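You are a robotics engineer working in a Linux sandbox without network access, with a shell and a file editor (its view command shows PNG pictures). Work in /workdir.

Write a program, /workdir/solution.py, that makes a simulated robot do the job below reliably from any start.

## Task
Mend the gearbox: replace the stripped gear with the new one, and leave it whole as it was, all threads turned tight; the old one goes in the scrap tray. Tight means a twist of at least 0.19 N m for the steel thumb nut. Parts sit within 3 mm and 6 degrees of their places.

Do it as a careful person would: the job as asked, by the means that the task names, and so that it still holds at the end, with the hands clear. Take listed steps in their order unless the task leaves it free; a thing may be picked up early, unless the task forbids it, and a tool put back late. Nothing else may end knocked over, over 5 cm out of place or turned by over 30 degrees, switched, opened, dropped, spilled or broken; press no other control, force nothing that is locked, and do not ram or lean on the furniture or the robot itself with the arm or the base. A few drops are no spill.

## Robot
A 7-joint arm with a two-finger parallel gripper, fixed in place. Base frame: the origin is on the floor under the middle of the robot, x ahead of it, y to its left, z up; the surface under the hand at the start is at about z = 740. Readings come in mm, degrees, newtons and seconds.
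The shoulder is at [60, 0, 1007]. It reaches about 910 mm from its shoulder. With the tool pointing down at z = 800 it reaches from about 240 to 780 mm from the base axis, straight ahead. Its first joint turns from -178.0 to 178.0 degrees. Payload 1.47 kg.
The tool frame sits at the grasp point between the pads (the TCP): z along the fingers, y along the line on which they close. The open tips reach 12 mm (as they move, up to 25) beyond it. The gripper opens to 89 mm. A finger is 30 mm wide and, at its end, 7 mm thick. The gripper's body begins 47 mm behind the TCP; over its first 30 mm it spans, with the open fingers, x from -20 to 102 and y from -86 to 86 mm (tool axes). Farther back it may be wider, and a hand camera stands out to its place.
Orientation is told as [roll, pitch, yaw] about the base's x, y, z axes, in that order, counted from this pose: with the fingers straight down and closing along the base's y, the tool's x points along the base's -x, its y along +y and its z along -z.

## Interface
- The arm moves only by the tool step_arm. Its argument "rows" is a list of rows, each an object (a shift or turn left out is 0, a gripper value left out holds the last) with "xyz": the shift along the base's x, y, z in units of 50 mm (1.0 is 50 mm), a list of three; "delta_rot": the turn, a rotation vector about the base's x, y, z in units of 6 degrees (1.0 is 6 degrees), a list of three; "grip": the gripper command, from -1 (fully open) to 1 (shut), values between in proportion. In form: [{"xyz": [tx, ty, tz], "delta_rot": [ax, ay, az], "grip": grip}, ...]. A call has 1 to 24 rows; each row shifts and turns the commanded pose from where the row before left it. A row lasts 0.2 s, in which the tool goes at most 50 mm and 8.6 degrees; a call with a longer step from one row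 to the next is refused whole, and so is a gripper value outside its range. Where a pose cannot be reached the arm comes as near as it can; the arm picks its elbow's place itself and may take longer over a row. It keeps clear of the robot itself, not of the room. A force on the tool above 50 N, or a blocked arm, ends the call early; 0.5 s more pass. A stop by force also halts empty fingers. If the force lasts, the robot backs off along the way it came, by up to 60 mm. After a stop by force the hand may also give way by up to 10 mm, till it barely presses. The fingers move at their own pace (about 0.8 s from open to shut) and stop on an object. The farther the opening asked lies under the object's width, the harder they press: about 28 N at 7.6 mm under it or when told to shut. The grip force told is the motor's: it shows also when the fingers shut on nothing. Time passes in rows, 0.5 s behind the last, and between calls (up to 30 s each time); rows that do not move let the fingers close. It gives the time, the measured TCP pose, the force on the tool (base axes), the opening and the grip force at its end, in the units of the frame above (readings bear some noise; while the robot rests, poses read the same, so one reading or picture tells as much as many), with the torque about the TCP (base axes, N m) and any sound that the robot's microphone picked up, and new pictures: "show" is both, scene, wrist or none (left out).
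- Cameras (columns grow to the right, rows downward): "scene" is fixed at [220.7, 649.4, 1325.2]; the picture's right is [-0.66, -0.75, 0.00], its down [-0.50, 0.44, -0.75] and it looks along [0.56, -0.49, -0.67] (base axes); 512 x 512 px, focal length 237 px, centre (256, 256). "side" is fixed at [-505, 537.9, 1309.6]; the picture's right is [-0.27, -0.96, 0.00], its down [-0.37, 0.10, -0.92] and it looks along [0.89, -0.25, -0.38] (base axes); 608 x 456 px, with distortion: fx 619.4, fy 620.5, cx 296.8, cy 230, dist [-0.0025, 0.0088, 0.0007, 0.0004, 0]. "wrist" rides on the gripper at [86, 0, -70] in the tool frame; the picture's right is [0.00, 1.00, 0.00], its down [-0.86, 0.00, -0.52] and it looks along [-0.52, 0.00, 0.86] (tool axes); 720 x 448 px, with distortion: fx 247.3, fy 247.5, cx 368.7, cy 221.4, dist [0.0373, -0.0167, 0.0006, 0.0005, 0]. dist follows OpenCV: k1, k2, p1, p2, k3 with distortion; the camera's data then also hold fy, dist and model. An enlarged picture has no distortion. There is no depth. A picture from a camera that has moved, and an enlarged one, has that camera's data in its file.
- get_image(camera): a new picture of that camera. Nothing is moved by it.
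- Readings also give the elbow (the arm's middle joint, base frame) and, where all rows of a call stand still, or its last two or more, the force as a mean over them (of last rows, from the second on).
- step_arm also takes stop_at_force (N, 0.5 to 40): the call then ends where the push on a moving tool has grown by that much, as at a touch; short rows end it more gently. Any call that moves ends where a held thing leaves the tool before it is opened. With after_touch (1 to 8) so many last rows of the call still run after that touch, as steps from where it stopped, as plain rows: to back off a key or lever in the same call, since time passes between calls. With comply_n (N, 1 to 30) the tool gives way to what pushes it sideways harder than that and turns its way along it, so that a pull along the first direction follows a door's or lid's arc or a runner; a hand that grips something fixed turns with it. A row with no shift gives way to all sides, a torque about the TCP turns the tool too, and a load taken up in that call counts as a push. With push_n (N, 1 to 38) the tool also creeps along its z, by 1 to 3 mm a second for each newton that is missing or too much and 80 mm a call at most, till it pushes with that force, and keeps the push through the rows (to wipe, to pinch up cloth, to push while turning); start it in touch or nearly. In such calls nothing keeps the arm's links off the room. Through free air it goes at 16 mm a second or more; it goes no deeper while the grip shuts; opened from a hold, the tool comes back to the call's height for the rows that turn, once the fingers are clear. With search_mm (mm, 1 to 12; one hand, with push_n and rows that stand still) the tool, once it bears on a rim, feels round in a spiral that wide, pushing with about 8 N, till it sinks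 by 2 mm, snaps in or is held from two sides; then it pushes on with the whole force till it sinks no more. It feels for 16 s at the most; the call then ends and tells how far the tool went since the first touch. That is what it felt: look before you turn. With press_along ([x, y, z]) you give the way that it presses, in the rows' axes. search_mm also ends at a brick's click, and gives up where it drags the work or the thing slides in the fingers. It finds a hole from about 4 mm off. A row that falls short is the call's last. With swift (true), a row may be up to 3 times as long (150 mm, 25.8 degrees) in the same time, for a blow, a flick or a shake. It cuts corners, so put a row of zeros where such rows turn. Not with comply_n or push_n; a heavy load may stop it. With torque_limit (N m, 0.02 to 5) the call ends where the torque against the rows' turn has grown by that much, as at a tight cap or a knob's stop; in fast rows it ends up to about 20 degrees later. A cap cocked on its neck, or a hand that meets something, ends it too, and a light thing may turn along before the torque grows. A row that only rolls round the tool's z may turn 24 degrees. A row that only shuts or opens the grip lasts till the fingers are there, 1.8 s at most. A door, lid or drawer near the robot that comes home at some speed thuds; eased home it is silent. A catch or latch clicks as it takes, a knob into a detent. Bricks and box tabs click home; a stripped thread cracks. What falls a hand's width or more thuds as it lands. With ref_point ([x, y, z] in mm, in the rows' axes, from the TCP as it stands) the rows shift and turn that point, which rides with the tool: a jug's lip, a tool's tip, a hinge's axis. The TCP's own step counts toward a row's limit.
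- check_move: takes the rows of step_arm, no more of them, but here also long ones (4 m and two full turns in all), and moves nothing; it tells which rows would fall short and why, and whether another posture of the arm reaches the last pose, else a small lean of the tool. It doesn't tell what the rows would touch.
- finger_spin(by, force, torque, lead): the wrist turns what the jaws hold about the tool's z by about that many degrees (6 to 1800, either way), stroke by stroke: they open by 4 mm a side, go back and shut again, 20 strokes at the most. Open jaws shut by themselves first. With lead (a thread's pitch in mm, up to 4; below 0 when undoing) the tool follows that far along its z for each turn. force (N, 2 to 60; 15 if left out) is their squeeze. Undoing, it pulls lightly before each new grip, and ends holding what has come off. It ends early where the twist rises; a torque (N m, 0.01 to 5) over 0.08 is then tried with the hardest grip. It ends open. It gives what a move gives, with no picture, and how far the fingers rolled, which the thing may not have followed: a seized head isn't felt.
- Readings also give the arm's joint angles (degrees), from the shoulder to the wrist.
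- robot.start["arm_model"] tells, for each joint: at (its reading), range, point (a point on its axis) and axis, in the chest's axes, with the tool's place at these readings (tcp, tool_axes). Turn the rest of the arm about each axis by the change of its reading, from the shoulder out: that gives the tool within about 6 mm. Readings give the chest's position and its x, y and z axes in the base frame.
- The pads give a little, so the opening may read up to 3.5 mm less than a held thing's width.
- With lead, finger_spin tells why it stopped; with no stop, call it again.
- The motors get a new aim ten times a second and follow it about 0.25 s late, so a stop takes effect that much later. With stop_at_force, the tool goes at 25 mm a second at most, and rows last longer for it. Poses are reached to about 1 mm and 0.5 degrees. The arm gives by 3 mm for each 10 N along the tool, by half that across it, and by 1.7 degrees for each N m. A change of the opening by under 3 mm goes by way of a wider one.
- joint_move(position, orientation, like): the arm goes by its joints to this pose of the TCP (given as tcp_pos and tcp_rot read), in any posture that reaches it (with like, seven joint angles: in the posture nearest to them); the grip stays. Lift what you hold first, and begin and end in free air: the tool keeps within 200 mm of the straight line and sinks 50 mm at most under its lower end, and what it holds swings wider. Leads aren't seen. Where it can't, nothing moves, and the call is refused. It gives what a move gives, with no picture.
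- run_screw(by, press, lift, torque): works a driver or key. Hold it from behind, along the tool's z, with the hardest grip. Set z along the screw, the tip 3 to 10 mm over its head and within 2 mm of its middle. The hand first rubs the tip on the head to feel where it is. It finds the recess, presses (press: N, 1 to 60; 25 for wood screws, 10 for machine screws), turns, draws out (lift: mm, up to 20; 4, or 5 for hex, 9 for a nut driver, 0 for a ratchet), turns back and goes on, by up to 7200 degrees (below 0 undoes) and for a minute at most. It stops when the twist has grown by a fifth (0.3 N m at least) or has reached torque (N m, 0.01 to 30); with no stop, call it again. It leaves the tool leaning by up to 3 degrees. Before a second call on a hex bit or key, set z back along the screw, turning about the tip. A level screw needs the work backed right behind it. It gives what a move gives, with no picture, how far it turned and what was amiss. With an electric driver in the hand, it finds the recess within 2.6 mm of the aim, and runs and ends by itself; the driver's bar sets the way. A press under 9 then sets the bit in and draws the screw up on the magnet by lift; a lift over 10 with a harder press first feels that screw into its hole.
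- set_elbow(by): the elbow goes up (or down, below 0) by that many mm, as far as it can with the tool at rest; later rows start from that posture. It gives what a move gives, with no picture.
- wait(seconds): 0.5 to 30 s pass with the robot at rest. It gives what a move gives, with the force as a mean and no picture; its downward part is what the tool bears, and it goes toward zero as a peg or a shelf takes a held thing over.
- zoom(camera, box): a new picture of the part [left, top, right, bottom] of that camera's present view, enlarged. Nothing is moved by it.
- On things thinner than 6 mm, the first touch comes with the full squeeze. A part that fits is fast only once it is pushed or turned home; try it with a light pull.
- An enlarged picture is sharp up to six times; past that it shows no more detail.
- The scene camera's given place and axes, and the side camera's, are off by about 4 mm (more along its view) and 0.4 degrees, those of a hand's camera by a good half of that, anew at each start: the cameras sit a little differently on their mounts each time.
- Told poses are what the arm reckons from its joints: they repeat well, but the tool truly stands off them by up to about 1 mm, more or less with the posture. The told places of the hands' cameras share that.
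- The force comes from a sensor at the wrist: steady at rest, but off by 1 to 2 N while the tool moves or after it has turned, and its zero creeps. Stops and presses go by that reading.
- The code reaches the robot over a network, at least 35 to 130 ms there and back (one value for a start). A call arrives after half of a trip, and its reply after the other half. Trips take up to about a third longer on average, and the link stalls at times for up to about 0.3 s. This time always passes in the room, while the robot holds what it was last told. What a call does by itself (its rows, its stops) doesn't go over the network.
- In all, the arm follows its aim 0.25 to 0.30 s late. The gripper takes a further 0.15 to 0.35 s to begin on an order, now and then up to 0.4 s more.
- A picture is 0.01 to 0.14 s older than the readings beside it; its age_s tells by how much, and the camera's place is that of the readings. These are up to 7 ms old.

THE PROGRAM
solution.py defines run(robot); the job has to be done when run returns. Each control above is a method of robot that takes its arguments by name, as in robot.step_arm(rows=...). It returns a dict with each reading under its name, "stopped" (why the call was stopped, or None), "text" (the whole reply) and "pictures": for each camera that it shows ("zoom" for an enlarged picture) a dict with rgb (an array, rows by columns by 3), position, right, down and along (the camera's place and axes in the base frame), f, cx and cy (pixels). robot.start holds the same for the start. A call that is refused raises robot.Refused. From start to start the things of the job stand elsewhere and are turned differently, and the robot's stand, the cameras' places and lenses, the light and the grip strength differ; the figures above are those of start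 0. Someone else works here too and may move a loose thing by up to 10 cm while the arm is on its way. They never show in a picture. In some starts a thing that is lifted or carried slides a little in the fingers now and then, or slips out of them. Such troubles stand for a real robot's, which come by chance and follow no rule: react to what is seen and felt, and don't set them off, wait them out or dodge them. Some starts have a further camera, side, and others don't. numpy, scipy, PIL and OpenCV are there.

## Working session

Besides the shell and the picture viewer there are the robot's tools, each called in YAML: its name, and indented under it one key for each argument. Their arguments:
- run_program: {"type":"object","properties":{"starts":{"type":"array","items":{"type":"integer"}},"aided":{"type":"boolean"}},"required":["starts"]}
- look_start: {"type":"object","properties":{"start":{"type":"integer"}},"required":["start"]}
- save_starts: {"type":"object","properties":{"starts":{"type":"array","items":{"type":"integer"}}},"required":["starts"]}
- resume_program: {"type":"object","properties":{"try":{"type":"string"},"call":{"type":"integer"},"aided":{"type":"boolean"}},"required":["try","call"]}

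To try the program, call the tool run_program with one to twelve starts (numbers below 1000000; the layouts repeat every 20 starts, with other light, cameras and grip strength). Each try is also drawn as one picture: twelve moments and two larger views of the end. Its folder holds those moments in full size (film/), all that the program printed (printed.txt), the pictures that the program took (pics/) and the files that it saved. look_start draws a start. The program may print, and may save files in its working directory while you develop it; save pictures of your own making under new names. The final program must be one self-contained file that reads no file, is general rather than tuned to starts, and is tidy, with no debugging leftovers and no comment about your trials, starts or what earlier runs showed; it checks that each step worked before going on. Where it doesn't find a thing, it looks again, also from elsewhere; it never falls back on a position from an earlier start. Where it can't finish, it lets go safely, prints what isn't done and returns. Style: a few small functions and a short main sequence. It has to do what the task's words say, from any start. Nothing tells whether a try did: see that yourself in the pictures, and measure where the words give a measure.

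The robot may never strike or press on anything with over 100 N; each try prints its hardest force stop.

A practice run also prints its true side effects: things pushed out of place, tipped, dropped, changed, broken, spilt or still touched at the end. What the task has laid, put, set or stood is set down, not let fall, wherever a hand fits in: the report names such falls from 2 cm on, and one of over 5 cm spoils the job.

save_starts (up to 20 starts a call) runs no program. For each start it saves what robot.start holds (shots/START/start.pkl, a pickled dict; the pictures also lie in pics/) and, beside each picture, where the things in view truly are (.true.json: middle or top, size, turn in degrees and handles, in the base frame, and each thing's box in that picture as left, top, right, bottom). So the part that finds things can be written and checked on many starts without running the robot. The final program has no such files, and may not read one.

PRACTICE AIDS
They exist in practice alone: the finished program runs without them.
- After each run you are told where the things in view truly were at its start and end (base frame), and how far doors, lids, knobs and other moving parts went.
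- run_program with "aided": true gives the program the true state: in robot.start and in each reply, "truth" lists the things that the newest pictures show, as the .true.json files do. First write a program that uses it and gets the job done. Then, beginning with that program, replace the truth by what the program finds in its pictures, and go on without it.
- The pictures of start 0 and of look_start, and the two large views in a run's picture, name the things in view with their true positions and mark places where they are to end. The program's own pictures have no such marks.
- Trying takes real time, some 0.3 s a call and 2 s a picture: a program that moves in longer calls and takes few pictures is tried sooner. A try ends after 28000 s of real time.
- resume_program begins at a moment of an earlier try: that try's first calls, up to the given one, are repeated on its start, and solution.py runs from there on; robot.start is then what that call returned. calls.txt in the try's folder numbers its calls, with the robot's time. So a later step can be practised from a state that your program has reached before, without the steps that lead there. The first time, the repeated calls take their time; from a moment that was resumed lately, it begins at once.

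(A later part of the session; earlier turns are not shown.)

```bash
cd /workdir && cat src/c_vision.py src/d_find.py
```

```text
# ---------------------------------------------------------------- seeing

FAINT = 0.03


def camera_pose(picture):
    return Pose(picture["position"], np.column_stack([picture[k] for k in ("right", "down", "along")]))


def pixels(picture, camera, points):
    """Where points show in a picture; those behind the camera or far aside land outside of it."""
    x, y, z = np.moveaxis(camera.inv() @ points, -1, 0)
    x, y = x / np.maximum(z, 1), y / np.maximum(z, 1)
    k1, k2, p1, p2, k3 = picture.get("dist", np.zeros(5))
    r2 = np.minimum(x * x + y * y, 3.2)
    gain = 1 + r2 * (k1 + r2 * (k2 + r2 * k3))
    x, y = x * gain + 2 * p1 * x * y + p2 * (r2 + 2 * x * x), y * gain + 2 * p2 * x * y + p1 * (r2 + 2 * y * y)
    return np.stack([picture["cx"] + picture["f"] * x, picture["cy"] + picture.get("fy", picture["f"]) * y], -1)


def blank(mask, uv):
    cv2.fillConvexPoly(mask, cv2.convexHull(np.clip(uv, -9999, 9999).reshape(-1, 2).astype(np.int32)), 0)


class TopView:
    """A picture redrawn on a level square round `centre`: columns run along x, rows along y, `res` mm apart."""

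    def __init__(self, picture, centre, half, res):
        camera = picture.get("camera") or camera_pose(picture)
        self.eye, self.res, self.corner = camera.p, res, np.array(centre, float) - [half, half, 0]
        ticks = np.arange(0, 2 * half, res)
        self.grid = self.corner + np.stack([*np.meshgrid(ticks, ticks), np.zeros((len(ticks),) * 2)], -1)
        uv = np.clip(pixels(picture, camera, self.grid), -9, 9999).astype(np.float32)
        rgb = picture["rgb"].astype(np.float32)
        self.seen = cv2.remap(picture.get("free", np.ones(rgb.shape[:2], np.uint8)), uv, None, cv2.INTER_NEAREST)
        self.rgb = cv2.remap(rgb, uv, None, cv2.INTER_LINEAR, borderMode=cv2.BORDER_REPLICATE)

    def project(self, points):
        rays = points - self.eye
        return (self.eye - self.corner + rays * (self.corner[2] - self.eye[2]) / rays[..., 2:])[..., :2] / self.res

    def trace(self, edges):
        """The middles and unit normals of edges as they show here."""
        ends = self.project(edges)
        normal = (ends[:, 1] - ends[:, 0])[:, ::-1] * [1, -1]
        return ends.mean(1), normal / (np.linalg.norm(normal, axis=1, keepdims=True) + 1e-9)

    def gradients(self, blur):
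        """Per pixel: the colour gradient's direction at double angle (two values) and its squared size."""
        smooth, level = (cv2.GaussianBlur(self.rgb, (0, 0), sigma) for sigma in (blur, 10))
        gy, gx = np.gradient(smooth, axis=(0, 1)) / (level + 15) * blur
        field = np.stack([gx * gx - gy * gy, 2 * gx * gy, gx * gx + gy * gy], -1).sum(2)
        return field * cv2.erode(self.seen, np.ones((5, 5), np.uint8))[..., None]

    def directions(self, blur):
        """Edge directions, weighted alike for all but the faintest edges."""
        field = self.gradients(blur)
        return field[..., :2] / (field[..., 2:] + FAINT ** 2)


def sample(image, uv):
    return cv2.remap(image, np.clip(uv, -9, 9999).astype(np.float32), None, cv2.INTER_LINEAR)


def doubled(normal):
    return np.stack([normal[:, 0] ** 2 - normal[:, 1] ** 2, 2 * normal[:, 0] * normal[:, 1]], -1).astype(np.float32)


def search(view, outline, guesses, reach, blur=1.5):
    """Slide each guessed pose up to `reach` along the level; return the one that fits best and its score (0..1)."""
    n = int(reach / view.res)
    pad = 2 * n + 1
    field = view.directions(blur)
    a, b = (np.pad(field[..., k], pad) for k in (0, 1))
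    best = None, -np.inf
    for pose in guesses:
        uv, normal = view.trace(pose @ outline)
        starts = np.clip(np.rint(uv).astype(int) + pad - n, 0, len(a) - pad)
        score = np.zeros((pad, pad), np.float32)
        for (u, v), (c, s) in zip(starts, doubled(normal) / len(uv)):
            score += c * a[v:v + pad, u:u + pad] + s * b[v:v + pad, u:u + pad]
        if score.max() > best[1]:
            v, u = np.unravel_index(score.argmax(), score.shape)
            scale = view.res * (view.eye - (pose @ outline).mean((0, 1)))[2] / (view.eye - view.corner)[2]
            best = pose.moved([(u - n) * scale, (v - n) * scale, 0]), score.max()
    return best


def nearest_edges(view, field, edges, reach):
    """For each outline edge: its normal, and the place and weight of the best picture edge within `reach` pixels."""
    uv, normal = view.trace(edges)
    steps = np.arange(-reach, reach + 0.1, 0.5)
    values = sample(field, uv[:, None] + steps[:, None] * normal[:, None])
    strength = np.sqrt(np.maximum(0, (values[..., :2] * doubled(normal)[:, None]).sum(-1)))
    peaks = (strength[:, 1:-1] >= strength[:, 2:]) & (strength[:, 1:-1] > strength[:, :-2])
    merit = peaks * np.sqrt(strength[:, 1:-1]) * np.exp(-(steps[1:-1] / reach) ** 2)
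    rows, k = np.arange(len(uv)), merit.argmax(1) + 1
    left, top, right = (strength[rows, k + i] for i in (-1, 0, 1))
    offset = steps[k] + 0.25 * np.clip((right - left) / np.maximum(2 * top - left - right, 1e-6), -1, 1)
    return normal, uv + offset[:, None] * normal, peaks.any(1) * top ** 2 / (top ** 2 + FAINT ** 2)


def agreement(view, field, edges):
    """How well the picture bears out an outline (up to 1), leaving aside up to half of it where it is hidden."""
    uv, normal = view.trace(edges)
    shown = max(sample(view.seen, uv[None]).sum(), len(uv) / 2)
    return (sample(field, uv[None])[0] * doubled(normal)).sum() / shown


def refine(view, outline, pose, slack, reaches=(6, 4, 3, 2, 2, 2)):
    """Fit a pose to the view's edges and score it. `slack` tells how freely it may shift along and turn about its axes."""
    field, slack, x = view.gradients(1.0), np.array(slack, float), np.zeros(6)

    def placed(x):
        return pose @ Pose(x[:3] * slack[:3], rotation(x[3:] * slack[3:]))

    for reach in reaches:
        normal, target, trust = nearest_edges(view, field, placed(x) @ outline, reach)
        miss, *varied = [((view.trace(placed(y) @ outline)[0] - target) * normal).sum(1) for y in (x, *(x + np.eye(6) / 100))]
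        slope, step = 100 * (varied - miss), np.zeros(6)
        for _ in range(5):
            weight = trust / (1 + ((miss + step @ slope) * 3 / reach) ** 2) ** 2
            step = np.linalg.solve(slope * weight @ slope.T + np.eye(6), -slope * weight @ miss - x)
        x += step
    return placed(x), agreement(view, view.directions(1.0), placed(x) @ outline)


def best_fit(fits):
    return max(fits, key=lambda fit: fit[1])


def spun(pose, period, step=2.5):
    """The pose in all its turns about its own axis."""
    return [pose.spun(wrap(angle, period)) for angle in np.arange(0, period, step)]


def part_view(picture, kind, pose, reach):
    return TopView(picture, pose @ (kind.top * UP), reach + 0.75 * kind.size[0], max(0.2, kind.size[0] / 300))


def tipped_gear(view, guess, reach):
    """A rough pose for a gear that may lie aslant: find its bore, then try all leans about that."""
    bore, field = search(view, GEAR_BORE, [guess], reach, 2)[0] @ (GEAR.top * UP), view.directions(2.5)
    sight = (bore - view.eye) / (view.eye - bore)[2]
    leans = [0 * UP] + [polar(lean, way) for lean in (8, 16, 24, 32) for way in np.arange(0, 360, 480 / lean)]
    guesses = [pose @ Pose(-GEAR.top * UP) for depth in (0, 5, 10) for lean in leans
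               for pose in spun(Pose(bore + depth * sight, rotation(lean) @ guess.R), GEAR.period, 3)]
    return max(guesses, key=lambda pose: agreement(view, field, pose @ GEAR.outline))


def fit_loose(picture, kind, guess, reach):
    """The pose and score of a part that lies within `reach` of the guess, at any height and lean."""
    view, slack = part_view(picture, kind, guess, reach), [3, 3, 5, 5, 5, 5]
    fit = refine(view, kind.outline, search(view, kind.outline, spun(guess, kind.period), reach, 2)[0], slack)
    if kind is GEAR and fit[1] < 0.75:
        return best_fit([fit, refine(view, kind.outline, tipped_gear(view, guess, reach), slack)])
    return fit


def fit_held(picture, kind, expected):
    """The pose and score of a part between the pads, which leave it free to slide and swing in their plane only."""
    view, top = part_view(picture, kind, expected, 12), Pose(kind.top * UP)
    fits = []
    for sag in range(0, 12, 2):
        swung = [pose for swing in range(-18, 19, 3) for pose in
                 spun(expected @ top.moved(-sag * UP, [0, swing, 0]) @ top.inv(), GEAR.period if kind is GEAR else 1, 3)]
        fits.append(search(view, kind.outline, swung, 6, 2))
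    rough = sorted(fits, key=lambda fit: -fit[1])[:3]
    return best_fit(refine(view, kind.outline, pose, [3, 1, 3, 0, 3, 0 if kind is NUT else 2], (4, 3, 2, 2)) for pose, _ in rough)


def scan(picture, kind, near):
    """The likeliest pose of an upright part within 130 mm of a place: on the mat, beside it, or up on the gearbox."""
    fits = []
    for rise in (-MAT_THICKNESS, 0, 18, 37, BOX_HEIGHT):
        guess = upright(near.p + rise * UP, near.yaw)
        view = TopView(picture, guess @ (kind.top * UP), 130 + kind.size[0] / 2, 0.4 + kind.size[0] / 200)
        fits.append(search(view, kind.outline, spun(guess, kind.period, 3), 130))
    log('scan', [(f[0].p, round(float(f[1]), 2)) for f in fits]); keep('scan', [picture, near])
    return best_fit(fits)


def fit_exactly(picture, kind, guess, reach):
    """The pose of a part that has the guess's height and lean."""
    view = part_view(picture, kind, guess, reach)
    pose, _ = search(view, kind.outline, spun(guess, min(kind.period, 18), 1.5), reach, 2)
    return refine(view, kind.sharp, pose, [2, 2, 0, 0, 0, 0 if kind is NUT else 3], (4, 3, 2, 2))[0]


def fit_closed_box(picture, near):
    view = TopView(picture, [*near[:2], BENCH + BOX_HEIGHT + 7], 260, 1.5)
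    pose, _ = search(view, CLOSED_BOX, spun(Pose([*near[:2], BENCH + BOX_HEIGHT]), 180, 2), 150)
    return refine(view, CLOSED_BOX, pose, [3, 3, 5, 0, 0, 3], (3, 2, 2))


def fit_open_box(picture, guess, reach):
    """The open gearbox's pose, its score, and the pose in which the middle gear meshes with both of its neighbours."""
    view = TopView(picture, guess.p, 80 + reach, 0.25)
    ways = [pose for way in (guess, guess.spun(180)) for pose in spun(way, 12, 0.75)]
    box, score = refine(view, OPEN_BOX, search(view, OPEN_BOX, ways, reach, 2)[0], [2, 2, 0, 0, 0, 2], (3, 2, 2))
    phases = []
    for teeth, seat in ((24, WHEEL_SEAT), (12, PINION_SEAT)):
        gear, _ = search(view, gear_rim(teeth), spun(box @ seat, 360 / teeth, 1), 1)
        gear, _ = refine(view, gear_rim(teeth), gear, [0.3, 0.3, 0, 0, 0, 3], (3, 2, 2))
        phases.append(GEAR.period / 2 - wrap(gear.yaw - box.yaw) * teeth / 20)
    log('phases', np.array(phases), score, box.p - guess.p, wrap(box.yaw - guess.yaw, 180))
    return box, score, box @ GEAR_SEAT.spun(phases[0] + wrap(phases[1] - phases[0], GEAR.period) / 2)
# ---------------------------------------------------------------- the bench as a whole

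BENCH = 750
SHOULDER = np.array([60.0, 0.0, 1007.0])
REACH = 715
MAP_RES = 3
CAMERA_PRINT = np.array([[-105, 0, 0], [-85, 20, 0], [-85, -20, 0], [-50, 0, 0], [0, 55, 0], [0, -55, 0]])


def disc(diameter):
    return cv2.getStructuringElement(cv2.MORPH_ELLIPSE, (int(diameter / MAP_RES) | 1,) * 2)


def smoothed(image, mm):
    return cv2.GaussianBlur(image.astype(np.float32), (0, 0), mm / MAP_RES)


def stands_out(image, size):
    """How much a map exceeds its surroundings in patches narrower than `size`."""
    return cv2.morphologyEx(image.astype(np.float32), cv2.MORPH_TOPHAT, disc(size))


def logs(view):
    return np.moveaxis(np.log(cv2.GaussianBlur(view.rgb, (0, 0), 0.8) + 15), 2, 0)


def best_places(grid, score, count, spacing, reach):
    score = np.where(np.linalg.norm((grid - SHOULDER)[..., :2], axis=2) < reach, score, 0)
    places = []
    while len(places) < count and score.max() > 0:
        places.append(grid.reshape(-1, 3)[score.argmax()])
        score[np.linalg.norm(grid - places[-1], axis=2) < spacing] = 0
    return places


def gearbox_hints(pictures):
    """Places where the pictures show a dark grey or red thing of the gearbox's size on a brown ground."""
    views = [TopView(picture, [*SHOULDER[:2], BENCH + 40], 780, MAP_RES) for picture in pictures]
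    score = 0
    for view in views:
        r, g, b = logs(view)
        dark = np.minimum(stands_out(-g, 170), 2 * stands_out(b - g, 170))
        score = score + smoothed(np.minimum(dark, 0.6) * (b - r < 0.3) * view.seen, 25)
    return best_places(views[0].grid, score / (1 + sum(view.seen for view in views)), 3, 200, REACH)


class Bench:
    """A map of the bench from several pictures: where the mat lies, and where things stand."""

    def __init__(self, pictures, centre):
        views = [TopView(picture, centre, 480, MAP_RES) for picture in pictures]
        self.grid, self.z = views[0].grid, centre[2]
        colours = np.ma.median(np.ma.array([logs(v) for v in views], mask=[[v.seen == 0] * 3 for v in views]), 0)
        ring = abs(np.linalg.norm(self.grid - centre, axis=2) - 120) < 20
        r, g, b = (colours - np.ma.median(colours[:, ring], 1)[:, None, None]).filled(0)
        self.grey, self.orange = b - r, np.minimum((r - b) / 2, g - b)
        taken = (self.grey > 0.13) | (self.orange > 0.14) | (r - g > 0.2) | colours.mask[0]
        self.taken = cv2.morphologyEx(taken.astype(np.uint8), cv2.MORPH_CLOSE, disc(12))
        self.bare = (self.taken == 0) & (g > -0.35)
        self.mat = self.find_mat(centre)
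        self.open_air = self.clearance(cv2.morphologyEx(self.taken * (self.mat == 0), cv2.MORPH_OPEN, disc(55)))

    def cells(self, points):
        return np.clip(np.rint((points - self.grid[0, 0])[..., :2] / MAP_RES), 0, len(self.grid) - 1).astype(np.int32)

    def area(self, points, margin=0):
        """The mask of the convex hull of some points."""
        mask = np.zeros(self.grid.shape[:2], np.uint8)
        cv2.fillConvexPoly(mask, cv2.convexHull(self.cells(points).reshape(-1, 2)), 1)
        return cv2.dilate(mask, disc(2 * margin))

    def find_mat(self, centre):
        """The mat is the rectangle round `centre` that is greyer inside its edge than the wood is outside."""
        grey = np.clip(self.grey, -0.3, 0.03)
        step = np.clip(grey - smoothed(grey, 9), -0.03, 0.03) * cv2.erode(self.bare.astype(np.uint8), disc(15))
        fits = []
        for yaw in np.arange(0, 180, 1.5):
            shape = self.area(upright(centre, yaw) @ rectangle(*MAT_SIZE, 0, np.inf))
            score = cv2.filter2D(step.astype(np.float32), -1, shape - smoothed(shape, 6)) * cv2.erode(shape, disc(70))
            fits.append((score.max(), upright(self.grid.reshape(-1, 3)[score.argmax()], yaw)))
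        return self.area(max(fits, key=lambda fit: fit[0])[1] @ rectangle(*MAT_SIZE, 0, np.inf))

    def spots(self, width, count):
        """Places where something grey or white, about `width` across, lies on the mat or the wood."""
        inner, outer = disc(0.8 * width), disc(width + 50)
        score = cv2.filter2D(np.clip(self.grey / 0.2, 0, 1), -1, inner / inner.sum()) ** 2
        score *= cv2.filter2D(self.bare.astype(float), -1, outer / outer.sum())
        return best_places(self.grid, score * (score > 0.15), count, width, REACH + 150)

    def trays(self):
        """The middles of orange patches of about the tray's size."""
        mask = cv2.morphologyEx((self.orange > 0.14).astype(np.uint8), cv2.MORPH_CLOSE, disc(50))
        _, _, stats, middles = cv2.connectedComponentsWithStats(cv2.morphologyEx(mask, cv2.MORPH_OPEN, disc(60)))
        sizes = abs(np.log(stats[:, cv2.CC_STAT_AREA] * MAP_RES ** 2 / np.prod(TRAY.size)))
        return [self.grid[0, 0] + [*middles[i] * MAP_RES, 0] for i in sizes.argsort()[:3] if sizes[i] < 1]

    def hints(self, kind):
        return [Pose(p) for p in (self.trays() if kind is TRAY else self.spots(kind.size[1], 5))]

    def clearance(self, blocked):
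        """A map of the distance from the blocked cells, negative inside of them."""
        outside, inside = (cv2.distanceTransform(mask.astype(np.uint8), cv2.DIST_L2, 5) for mask in (blocked == 0, blocked > 0))
        return (outside - inside) * MAP_RES

    def least(self, values, points):
        """For each set of points, the least of a map's values under it."""
        cells = self.cells(points)
        return values[cells[..., 1], cells[..., 0]].min(-1)

    def ease(self, pose, wrist):
        """How well a pose suits the hand: clear of tall things, in reach, and near to its present wrist angle."""
        angle, sideways = wrist_angle(pose), turn_between(Pose(), pose.inv() @ within_reach(pose))[0]
        return (min(self.least(self.open_air, pose @ CAMERA_PRINT), 30) - 0.03 * abs(angle - wrist)
                - 3 * max(abs(angle) - 150, 0) - abs(sideways) - 60 * pose.R[2, 0])

    def free_place(self, size, start, parts):
        """A pose for the hand, near its pose `start`, to lay down a part of this size on the mat, clear of other parts."""
        blocked = self.taken | (self.mat == 0)
        for part in parts:
            blocked |= self.area(part.pose @ part.kind.outline)
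        clear = self.clearance(blocked)
        footprint = np.concatenate([rectangle(size[0] + 5, width, 0, 14)[:, 0] for width in (20, 60)])
        places = self.grid[::3, ::3][self.mat[::3, ::3] > 0]
        radius = np.linalg.norm((places - SHOULDER)[:, :2], axis=1)
        effort = 0.03 * np.linalg.norm((places - start.p)[:, :2], axis=1) + 0.3 * abs(radius - np.clip(radius, 300, 660))
        options = []
        for turn in range(-90, 91, 10):
            R = rotation(UP * (start.yaw + turn))
            wrist = wrap(azimuth(places) - 180 - start.yaw - turn)
            room = self.least(clear, places[:, None] + footprint @ R.T)
            score = (np.minimum(room, 25) + 3 * np.minimum(room, 6) - effort - 0.02 * abs(turn) - np.maximum(abs(wrist) - 145, 0)
                     + 0.4 * np.minimum(self.least(self.open_air, places[:, None] + CAMERA_PRINT @ R.T), 30))
            options.append((Pose(places[score.argmax()], R), score.max()))
        log('place', best_fit(options)[0].p, best_fit(options)[1])
        return best_fit(options)[0]
```

```bash
cd /workdir && cat src/e_hand.py
```

```text
# ---------------------------------------------------------------- the hand

WRIST_HEIGHT, WRIST_OFFSET, ARM_LENGTH = 247, 76, 643
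SHUT, OPEN = 0, 60
TIPS = 25.0


def azimuth(p):
    return bearing((p - SHOULDER).T)


def wrist_angle(pose):
    """The last joint's angle at a pose of the hand, with the elbow up."""
    return wrap(azimuth(pose.p) - 180 - pose.yaw)


def with_wrist(p, angle):
    return upright(p, azimuth(np.array(p)) - 180 - angle)


def lean_of(pose):
    return turn_between(upright(pose.p, pose.yaw), pose)


def overreach(pose):
    """By how much the wrist would lie beyond the arm's length."""
    back = np.cross(pose.R[:, 2], polar(WRIST_OFFSET, azimuth(pose.p) + 90))
    return np.linalg.norm(pose @ (UP * WRIST_HEIGHT) + back - SHOULDER) - ARM_LENGTH


def within_reach(pose):
    """The pose, or if that is too far, the same place of the pads with the hand leaning back."""
    pads, leaned = pose @ (-20 * UP), pose
    for angle in range(1, 41):
        if overreach(leaned) > 0:
            leaned = Pose(pads, rotation(polar(angle, azimuth(pose.p) - 90)) @ pose.R) @ Pose(20 * UP)
    return leaned


def in_the_way(points, opening):
    """How many of the points, given from between the finger tips, lie in the path of the fingers as they come down."""
    x, y, z = points.T
    return np.sum((z > -2) & (abs(x) < 19) & (abs(y) < opening / 2 + 11 + 0.7 * np.maximum(z - 12, 0)))


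def row(shift=(0, 0, 0), turn=(0, 0, 0)):
    return {"xyz": [float(v) / 50 for v in shift], "delta_rot": [float(v) / 6 for v in turn]}


def grip_row(opening):
    return {"grip": float(np.clip(1 - opening / 44.4, -1, 1))}


def even_rows(count, shift, turn=(0, 0, 0)):
    """A move in even rows, each a whole number of the arm's 0.1 mm steps."""
    count = max(1, int(np.ceil(count)))
    return [row(step, np.divide(turn, count)) for step in np.diff(np.linspace(0, shift, count + 1).round(1), axis=0)]


def roll_rows(angle, rise=0.0, step=23.9):
    """Rows that turn the upright hand anticlockwise, as seen from above."""
    return even_rows(abs(angle) / step, UP * rise, UP * angle)


def hand_mask(picture, mount, opening):
    """1 for the pixels that the hand leaves free."""
    free = np.ones(picture["rgb"].shape[:2], np.uint8)
    inner, tip = opening / 2 - 0.5, -np.interp(opening, [25, 43, 60, 89], [TIPS, 24, 21, 12]) - 0.5
    pad = [(x, inner + y, tip + z) for x in (-15.5, 15.5) for y in (0, 9) for z in (0, 45)]
    link = [(x, y, z) for x in (-15.5, 15.5) for y, z in ((inner, tip + 15), (inner + 13, tip + 15), (inner, 47), (90, 47))]
    body = [(x, y, 45) for x in (-30, 20) for y in (0, 70)]
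    for corners in (pad, link, body):
        for side in (1, -1):
            blank(free, pixels(picture, mount, np.multiply(corners, [1, side, 1])))
    return free


class Hand:
    """The gripper. Its frame lies in the TCP, with z up, y along the jaws' travel and the camera on the side of -x."""

    def __init__(self, robot):
        self.robot, self.now = robot, robot.start
        self.aim = self.pose
        self.lens = robot.start["pictures"]["wrist"]
        self.mount = self.pose.inv() @ camera_pose(self.lens)
        self.mount_error = Pose()

    @property
    def pose(self):
        return Pose(self.now["tcp_pos"], Rotation.from_euler("xyz", self.now["tcp_rot"], degrees=True).as_matrix())

    @property
    def opening(self):
        return self.now["gripper_width"]

    @property
    def twist(self):
        return self.now["moment"][2]

    @property
    def wrist(self):
        joint = self.now["joint angles"][6]
        return joint + wrap(wrist_angle(self.aim) - joint)

    def send(self, rows, **options):
        """Run rows and keep track of the commanded pose. Tells whether they were stopped."""
        for first in range(0, len(rows), 24):
            self.now = self.robot.step_arm(rows=rows[first:first + 24], **options)
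            for done in rows[first:first + 24]:
                done = {**row(), **done}
                self.aim = self.aim.moved(np.multiply(done["xyz"], 50), np.multiply(done["delta_rot"], 6))
            astray = np.linalg.norm(self.pose.p - self.aim.p) > 5 or np.linalg.norm(turn_between(self.aim, self.pose)) > 2
            if not self.now["stopped"] and (astray or np.linalg.norm(self.pose.p - self.aim.p) > 1.2): log('off', self.pose.p - self.aim.p, turn_between(self.aim, self.pose))
            if self.now["stopped"] or astray or "push_n" in options:
                self.aim = self.pose
            if self.now["stopped"]:
                return True
        return False

    def path(self, goals, pace):
        """Rows through the goals, turning the way that keeps the wrist off its end stop."""
        rows, here, wrist = [], self.aim, self.wrist
        for goal in goals:
            spin = wrap(azimuth(goal.p) - azimuth(here.p)) + wrist - wrist_angle(goal)
            shift, lean, sway = goal.p - here.p, lean_of(here), lean_of(goal) - lean_of(here)
            rate = 23.9 if np.allclose([shift, lean, sway], 0, atol=1e-6) else 8
            count = int(np.ceil(max(np.linalg.norm(shift) / pace, (abs(spin) + np.linalg.norm(sway)) / rate, 1)))
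            poses = [upright(here.p, here.yaw + spin * t).moved(shift * t, lean + sway * t) for t in np.linspace(0, 1, count + 1)]
            rows += [row(b.p.round(1) - a.p.round(1), turn_between(a, b)) for a, b in zip(poses, poses[1:])]
            here, wrist = goal, wrist_angle(goal)
        return rows

    def move(self, *goals, opening=None, pace=35):
        rows = self.path(goals, pace)
        if opening is not None:
            rows[0].update(grip_row(opening))
        if self.send(rows + [row()]) or np.linalg.norm(self.pose.p - goals[-1].p) > 6:
            raise Failed("a move was cut short")

    def feel(self, shift, force=4, pace=1.5):
        """Move gently until something resists; tells whether it did."""
        return self.send(even_rows(np.linalg.norm(shift) / pace, shift), stop_at_force=force)

    def grip(self, opening):
        self.send([grip_row(opening)])

    def raise_elbow(self, goal):
        """Go to a free, upright pose in the plain posture, with the elbow up."""
        like = [float(azimuth(goal.p)), 0, 0, 105, 0, 75, float(wrist_angle(goal))]
        goal = Pose(goal.p.round(1), goal.R)
        self.now = self.robot.joint_move(position=goal.p.tolist(), orientation=[0, 0, float(goal.yaw)], like=like)
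        self.aim = goal if np.linalg.norm(self.pose.p - goal.p) < 3 else self.pose

    def annotate(self, picture):
        """Add the camera's corrected pose and the part of the picture that the hand leaves free."""
        return dict(picture, camera=camera_pose(picture) @ self.mount_error,
                    free=hand_mask(picture, self.mount @ self.mount_error, self.opening))

    def look(self, points=None, margin=0):
        """A picture from the hand's camera, enlarged to the given points and a margin round them."""
        if points is None:
            return self.annotate(self.robot.get_image(camera="wrist")["pictures"]["wrist"])
        points = np.reshape(points, (-1, 1, 3)) + polar(margin, np.arange(0, 360, 45))
        size = np.array(self.lens["rgb"].shape[1::-1])
        uv = np.clip(pixels(self.lens, self.pose @ self.mount @ self.mount_error, points).reshape(-1, 2), 0, size)
        half = np.maximum(np.ptp(uv, axis=0) / 2, size / 12)
        middle = np.clip((uv.max(0) + uv.min(0)) / 2, half, size - half)
        box = np.rint([middle - half, middle + half]).astype(int).ravel().tolist()
        return self.annotate(self.robot.zoom(camera="wrist", box=box)["pictures"]["zoom"])

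    def look_round(self, points=None, margin=0):
        """Four pictures, a quarter turn of the wrist apart."""
        pictures, turn = [self.look(points, margin)], np.sign(self.wrist) * 90
        for _ in range(3):
            self.send(roll_rows(turn) + [row()])
            pictures.append(self.look(points, margin))
        return pictures
```

```bash
cd /workdir && cat src/f_job.py
```

```text
# ---------------------------------------------------------------- finding, taking and laying down parts

SEEN = 0.55
CLEARANCE = 66
OVERVIEW_HEIGHT = 300


class Job:
    """What is known of the gearbox and its parts, and the ways of handling a part."""

    def __init__(self, robot):
        self.hand = Hand(robot)
        self.box = self.bench = self.gear_seat = self.cover_yaw = None
        self.held = self.grasp = None
        self.nuts = [Part("thumb nut", NUT) for _ in STUDS]
        self.cover, self.tray = Part("cover", COVER), Part("scrap tray", TRAY)
        self.old, self.new = Part("stripped gear", GEAR), Part("new gear", GEAR)

    def above(self, pose, extra=0):
        """The hand's pose over a place, high enough to carry a part across the gearbox."""
        return within_reach(upright([*pose.p[:2], self.box.p[2] + CLEARANCE + extra], pose.yaw))

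    def go(self, goal, opening=None):
        """Up, across and down to the goal. The wrist makes its wide turns over the gearbox, where there is room."""
        hand, stops = self.hand, []
        if abs(wrist_angle(goal) - hand.wrist) > 35:
            stops = [self.above(with_wrist(self.box.p, np.clip(angle, -170, 170))) for angle in (hand.wrist, wrist_angle(goal))]
        if stops or apart(hand.aim.p, goal.p) > 8:
            up, over = self.above(hand.aim), self.above(goal)
            stops = [up] * int(up.p[2] > hand.aim.p[2] + 2) + stops + [over] * int(over.p[2] > goal.p[2] + 2)
        hand.move(*stops, goal, opening=opening)

    def overview(self, place):
        """Pictures all round from high over a place."""
        self.hand.raise_elbow(with_wrist([*place[:2], BENCH + OVERVIEW_HEIGHT], np.copysign(135, self.hand.wrist)))
        if not self.held:
            self.hand.grip(44)
        return self.hand.look_round()

    def easiest(self, poses):
        return max(poses, key=lambda pose: self.bench.ease(pose, self.hand.wrist))

    def facing(self, part, pose):
        """The part's pose, turned the way in which the hand grips it best."""
        if part.kind is COVER:
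            return pose if abs(wrist_angle(pose)) < 160 else pose.spun(180)
        edges = [self.box @ BOX_EDGES, self.cover.pose @ RIB] + [other.pose @ other.kind.outline for other in self.others(part)]
        points, ways = np.concatenate(edges)[:, 0], spun(pose, 360, 15)
        clashes = [in_the_way((way @ Pose(part.kind.tips * UP)).inv() @ points, part.kind.grip + 11) for way in ways]
        return self.easiest([way for way, count in zip(ways, clashes) if count == min(clashes)])

    def others(self, part):
        return [other for other in (*self.nuts, self.cover, self.old, self.new, self.tray) if other is not part and other.pose]

    def look_for(self, part, place, margin):
        """A picture of a place, in which the part's look-alikes are blanked."""
        picture = self.hand.look(place, margin)
        for other in self.others(part):
            if other.kind is part.kind:
                blank(picture["free"], pixels(picture, picture["camera"], other.pose @ (other.kind.outline * [1.2, 1.2, 1])))
        return picture

    def sees(self, part, guess, reach=25):
        """Whether the part shows near the guess from where the hand is; if so, its pose is noted."""
        kind = part.kind
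        picture = self.look_for(part, guess @ (kind.top * UP), kind.size[0] / 2 + reach)
        pose, score = fit_loose(picture, kind, guess, reach)
        log('sees', part.name, pose.p, pose.p - guess.p, 'tilt', pose.tilt, 'score', score); keep('sees', [part.name, picture, guess, reach, pose, score])
        if score < SEEN:
            return False
        for level in [self.bench.z] + [self.box.p[2]] * (kind is COVER):
            if pose.tilt < 3 and abs(pose.p[2] - level) < 3.5:
                pose = fit_exactly(picture, kind, upright([*pose.p[:2], level], pose.yaw), 3)
        part.pose = pose
        return True

    def guesses(self, part):
        """Where a part may be: where it was, anywhere round that, or anywhere on the bench."""
        if part.pose:
            yield part.pose
            for wrist in (-60, 60):
                self.go(self.above(with_wrist(part.pose.p, wrist), 110), None if self.held else OPEN)
                guess, score = scan(self.look_for(part, part.pose.p, 150), part.kind, part.pose.at_height(self.bench.z))
                if score > 0.3:
                    yield guess
        else:
            yield from self.bench.hints(part.kind)[:1]
        self.go(self.above(with_wrist(self.box.p, self.hand.wrist), 110))
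        self.bench = Bench(self.overview(self.box.p), self.box @ (-BOX_HEIGHT * UP))
        yield from self.bench.hints(part.kind)

    def locate(self, part):
        """Find a part, and leave the hand over it."""
        for guess in self.guesses(part):
            if self.held:
                self.go(self.above(self.easiest(spun(guess, 360, 15)) @ Pose([45, 0, 0]), 45))
            else:
                self.go(self.above(self.facing(part, guess)), OPEN)
            if self.sees(part, guess):
                return part.pose
        raise Failed(f"the {part.name} cannot be found")

    def holds(self, part):
        return abs(self.hand.opening - part.kind.grip) < 4

    def reach_for(self, part, pose):
        """Bring the open jaws round a part, with the hand turned as `pose` is."""
        hand, kind = self.hand, part.kind
        goal = within_reach(pose @ Pose((kind.tips + TIPS) * UP))
        goal = goal.moved(pose.R[:, 2] * 0.2 * slant(goal, pose))
        self.go(goal.moved(pose.R[:, 2] * 22), kind.grip + 11)
        if hand.feel(goal.p - hand.aim.p, 5, 3.5) and np.linalg.norm(hand.pose.p - goal.p) > 2.5:
            raise Failed(f"something is in the way of the {part.name}")

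    def pick(self, part):
        """Grip and lift a part that has just been seen."""
        hand, pose = self.hand, part.pose
        self.reach_for(part, self.facing(part, pose if pose.tilt > 3 else upright(pose.p, pose.yaw)))
        hand.grip(SHUT)
        if not self.holds(part):
            raise Failed(f"the grip on the {part.name} missed")
        grasp = hand.pose.inv() @ pose
        self.held, self.grasp = part, grasp.spun(wrap(grasp.yaw, part.kind.period) - grasp.yaw)
        if hand.feel(20 * UP, 10, 3):
            raise Failed(f"the {part.name} did not come up")

    def notice_loss(self):
        """If the fingers have shut, what they held lies somewhere below."""
        if self.held and self.hand.opening < 5:
            print(f"The {self.held.name} has slipped out of the fingers.")
            pose = self.hand.pose @ self.grasp
            self.held.pose, self.held = upright([*pose.p[:2], self.bench.z], pose.yaw), None

    def check_grasp(self):
        """See how the held part sits in the fingers now; tells whether that could be made out."""
        self.notice_loss()
        if not self.held:
            raise Failed("the hand is empty")
        hand, kind, expected = self.hand, self.held.kind, self.hand.pose @ self.grasp
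        picture = hand.look(expected @ kind.outline, 12)
        pose, score = fit_held(picture, kind, expected)
        log('grasp', self.held.name, expected.inv() @ pose.p, 'slant', slant(pose, expected), 'score', score); keep('grasp', [self.held.name, picture, expected, 10, pose, score])
        if score < SEEN:
            return False
        if slant(pose, expected) < 1.5 and abs(pose.p[2] - expected.p[2]) < 1.2:
            pose = fit_exactly(picture, kind, Pose([*pose.p[:2], expected.p[2]], expected.R), 1.5)
        self.grasp = hand.pose.inv() @ pose
        log('  ->', self.grasp.p, self.grasp.yaw)
        return True

    def carrying(self, pose, yaw, period):
        """The hand's pose, as near to `yaw` as turning by whole periods allows, that has the held part at `pose`."""
        turn = wrap(yaw - (pose @ self.grasp.inv()).yaw)
        return pose.spun(period * round(turn / period)) @ self.grasp.inv()

    def lower(self, goal, beyond=4):
        """Let the hand down until it touches, and tell how far it then is above the goal."""
        hand = self.hand
        fall = hand.aim.p[2] - goal.p[2]
        if not (fall > 22 and hand.feel((6 - fall) * UP, 4, 4)):
            hand.feel((goal.p[2] - beyond - hand.aim.p[2]) * UP)
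        log('lower', hand.pose.p - goal.p)
        if hand.opening < 5:
            raise Failed("the hand is empty")
        return hand.pose.p[2] - goal.p[2]

    def release(self):
        """Let go of the held part, draw back, and see where it stays."""
        hand, part = self.hand, self.held
        part.pose = hand.pose @ self.grasp
        hand.grip(hand.opening + 10)
        self.held = None
        hand.move(hand.aim.moved(20 * UP), pace=15)
        self.go(self.above(hand.aim), OPEN)
        if not self.sees(part, part.pose):
            self.locate(part)

    def lay(self, place, leeway):
        """Set the held part down at a place whose height is known to within `leeway`; tells whether it was free."""
        period = 360 if self.held.kind is COVER else 1
        self.go(self.carrying(place, place.yaw, period).moved(36 * UP))
        if not self.check_grasp():
            leeway += 20
        goal = self.carrying(place, place.yaw, period)
        if slant(goal, self.hand.aim) > 1:
            self.hand.move(goal.moved(36 * UP))
        if abs(self.lower(goal, leeway + 3)) > leeway:
            return False
        self.release()
        return True

    def park(self):
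        """Set the held part down on a free piece of the mat."""
        part = self.held
        for _ in range(4):
            place = self.bench.free_place(part.kind.size, self.hand.aim, self.others(part))
            if self.lay(place, 3):
                return
            self.bench.taken |= self.bench.area(place @ part.kind.outline)
        raise Failed(f"there is no room for the {part.name}")

    def handy(self, pose):
        """Whether a part lies flat on the mat, where the upright hand can get at it."""
        return pose.tilt < 1 and abs(pose.p[2] - self.bench.z) < 1 and overreach(pose.moved(35 * UP)) <= 0

    def put_on_mat(self, part):
        if self.held:
            self.park()
        if not self.handy(part.pose) and not self.handy(self.locate(part)):
            self.pick(part)
            self.park()

    def fetch(self, part):
        """Take a part squarely in hand."""
        self.locate(part)
        self.put_on_mat(part)
        self.pick(part)

    def insert(self, seat, yaw, period, depth):
        """Bring the held part down on the pins of its seat, which are `depth` high; tell how far it stays above it."""
        hand, overhang = self.hand, 70 * (self.held.kind is COVER)
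        self.go(self.carrying(seat, yaw, period) @ Pose([-overhang, 0, depth + 18]))
        if not self.check_grasp() or self.grasp.tilt > (3 if self.held.kind is NUT else 10):
            raise Failed(f"the {self.held.name} sits askew in the fingers")
        goal = self.carrying(seat, yaw, period)
        hand.move(goal.moved((depth + 9) * UP), goal.moved((depth + 4) * UP), pace=20)
        if self.lower(goal) > depth - 2 and self.held.kind is not NUT:
            hand.send([row()] * 3, push_n=6, search_mm=3)
            log('search', hand.pose.p - goal.p)
        return goal
```

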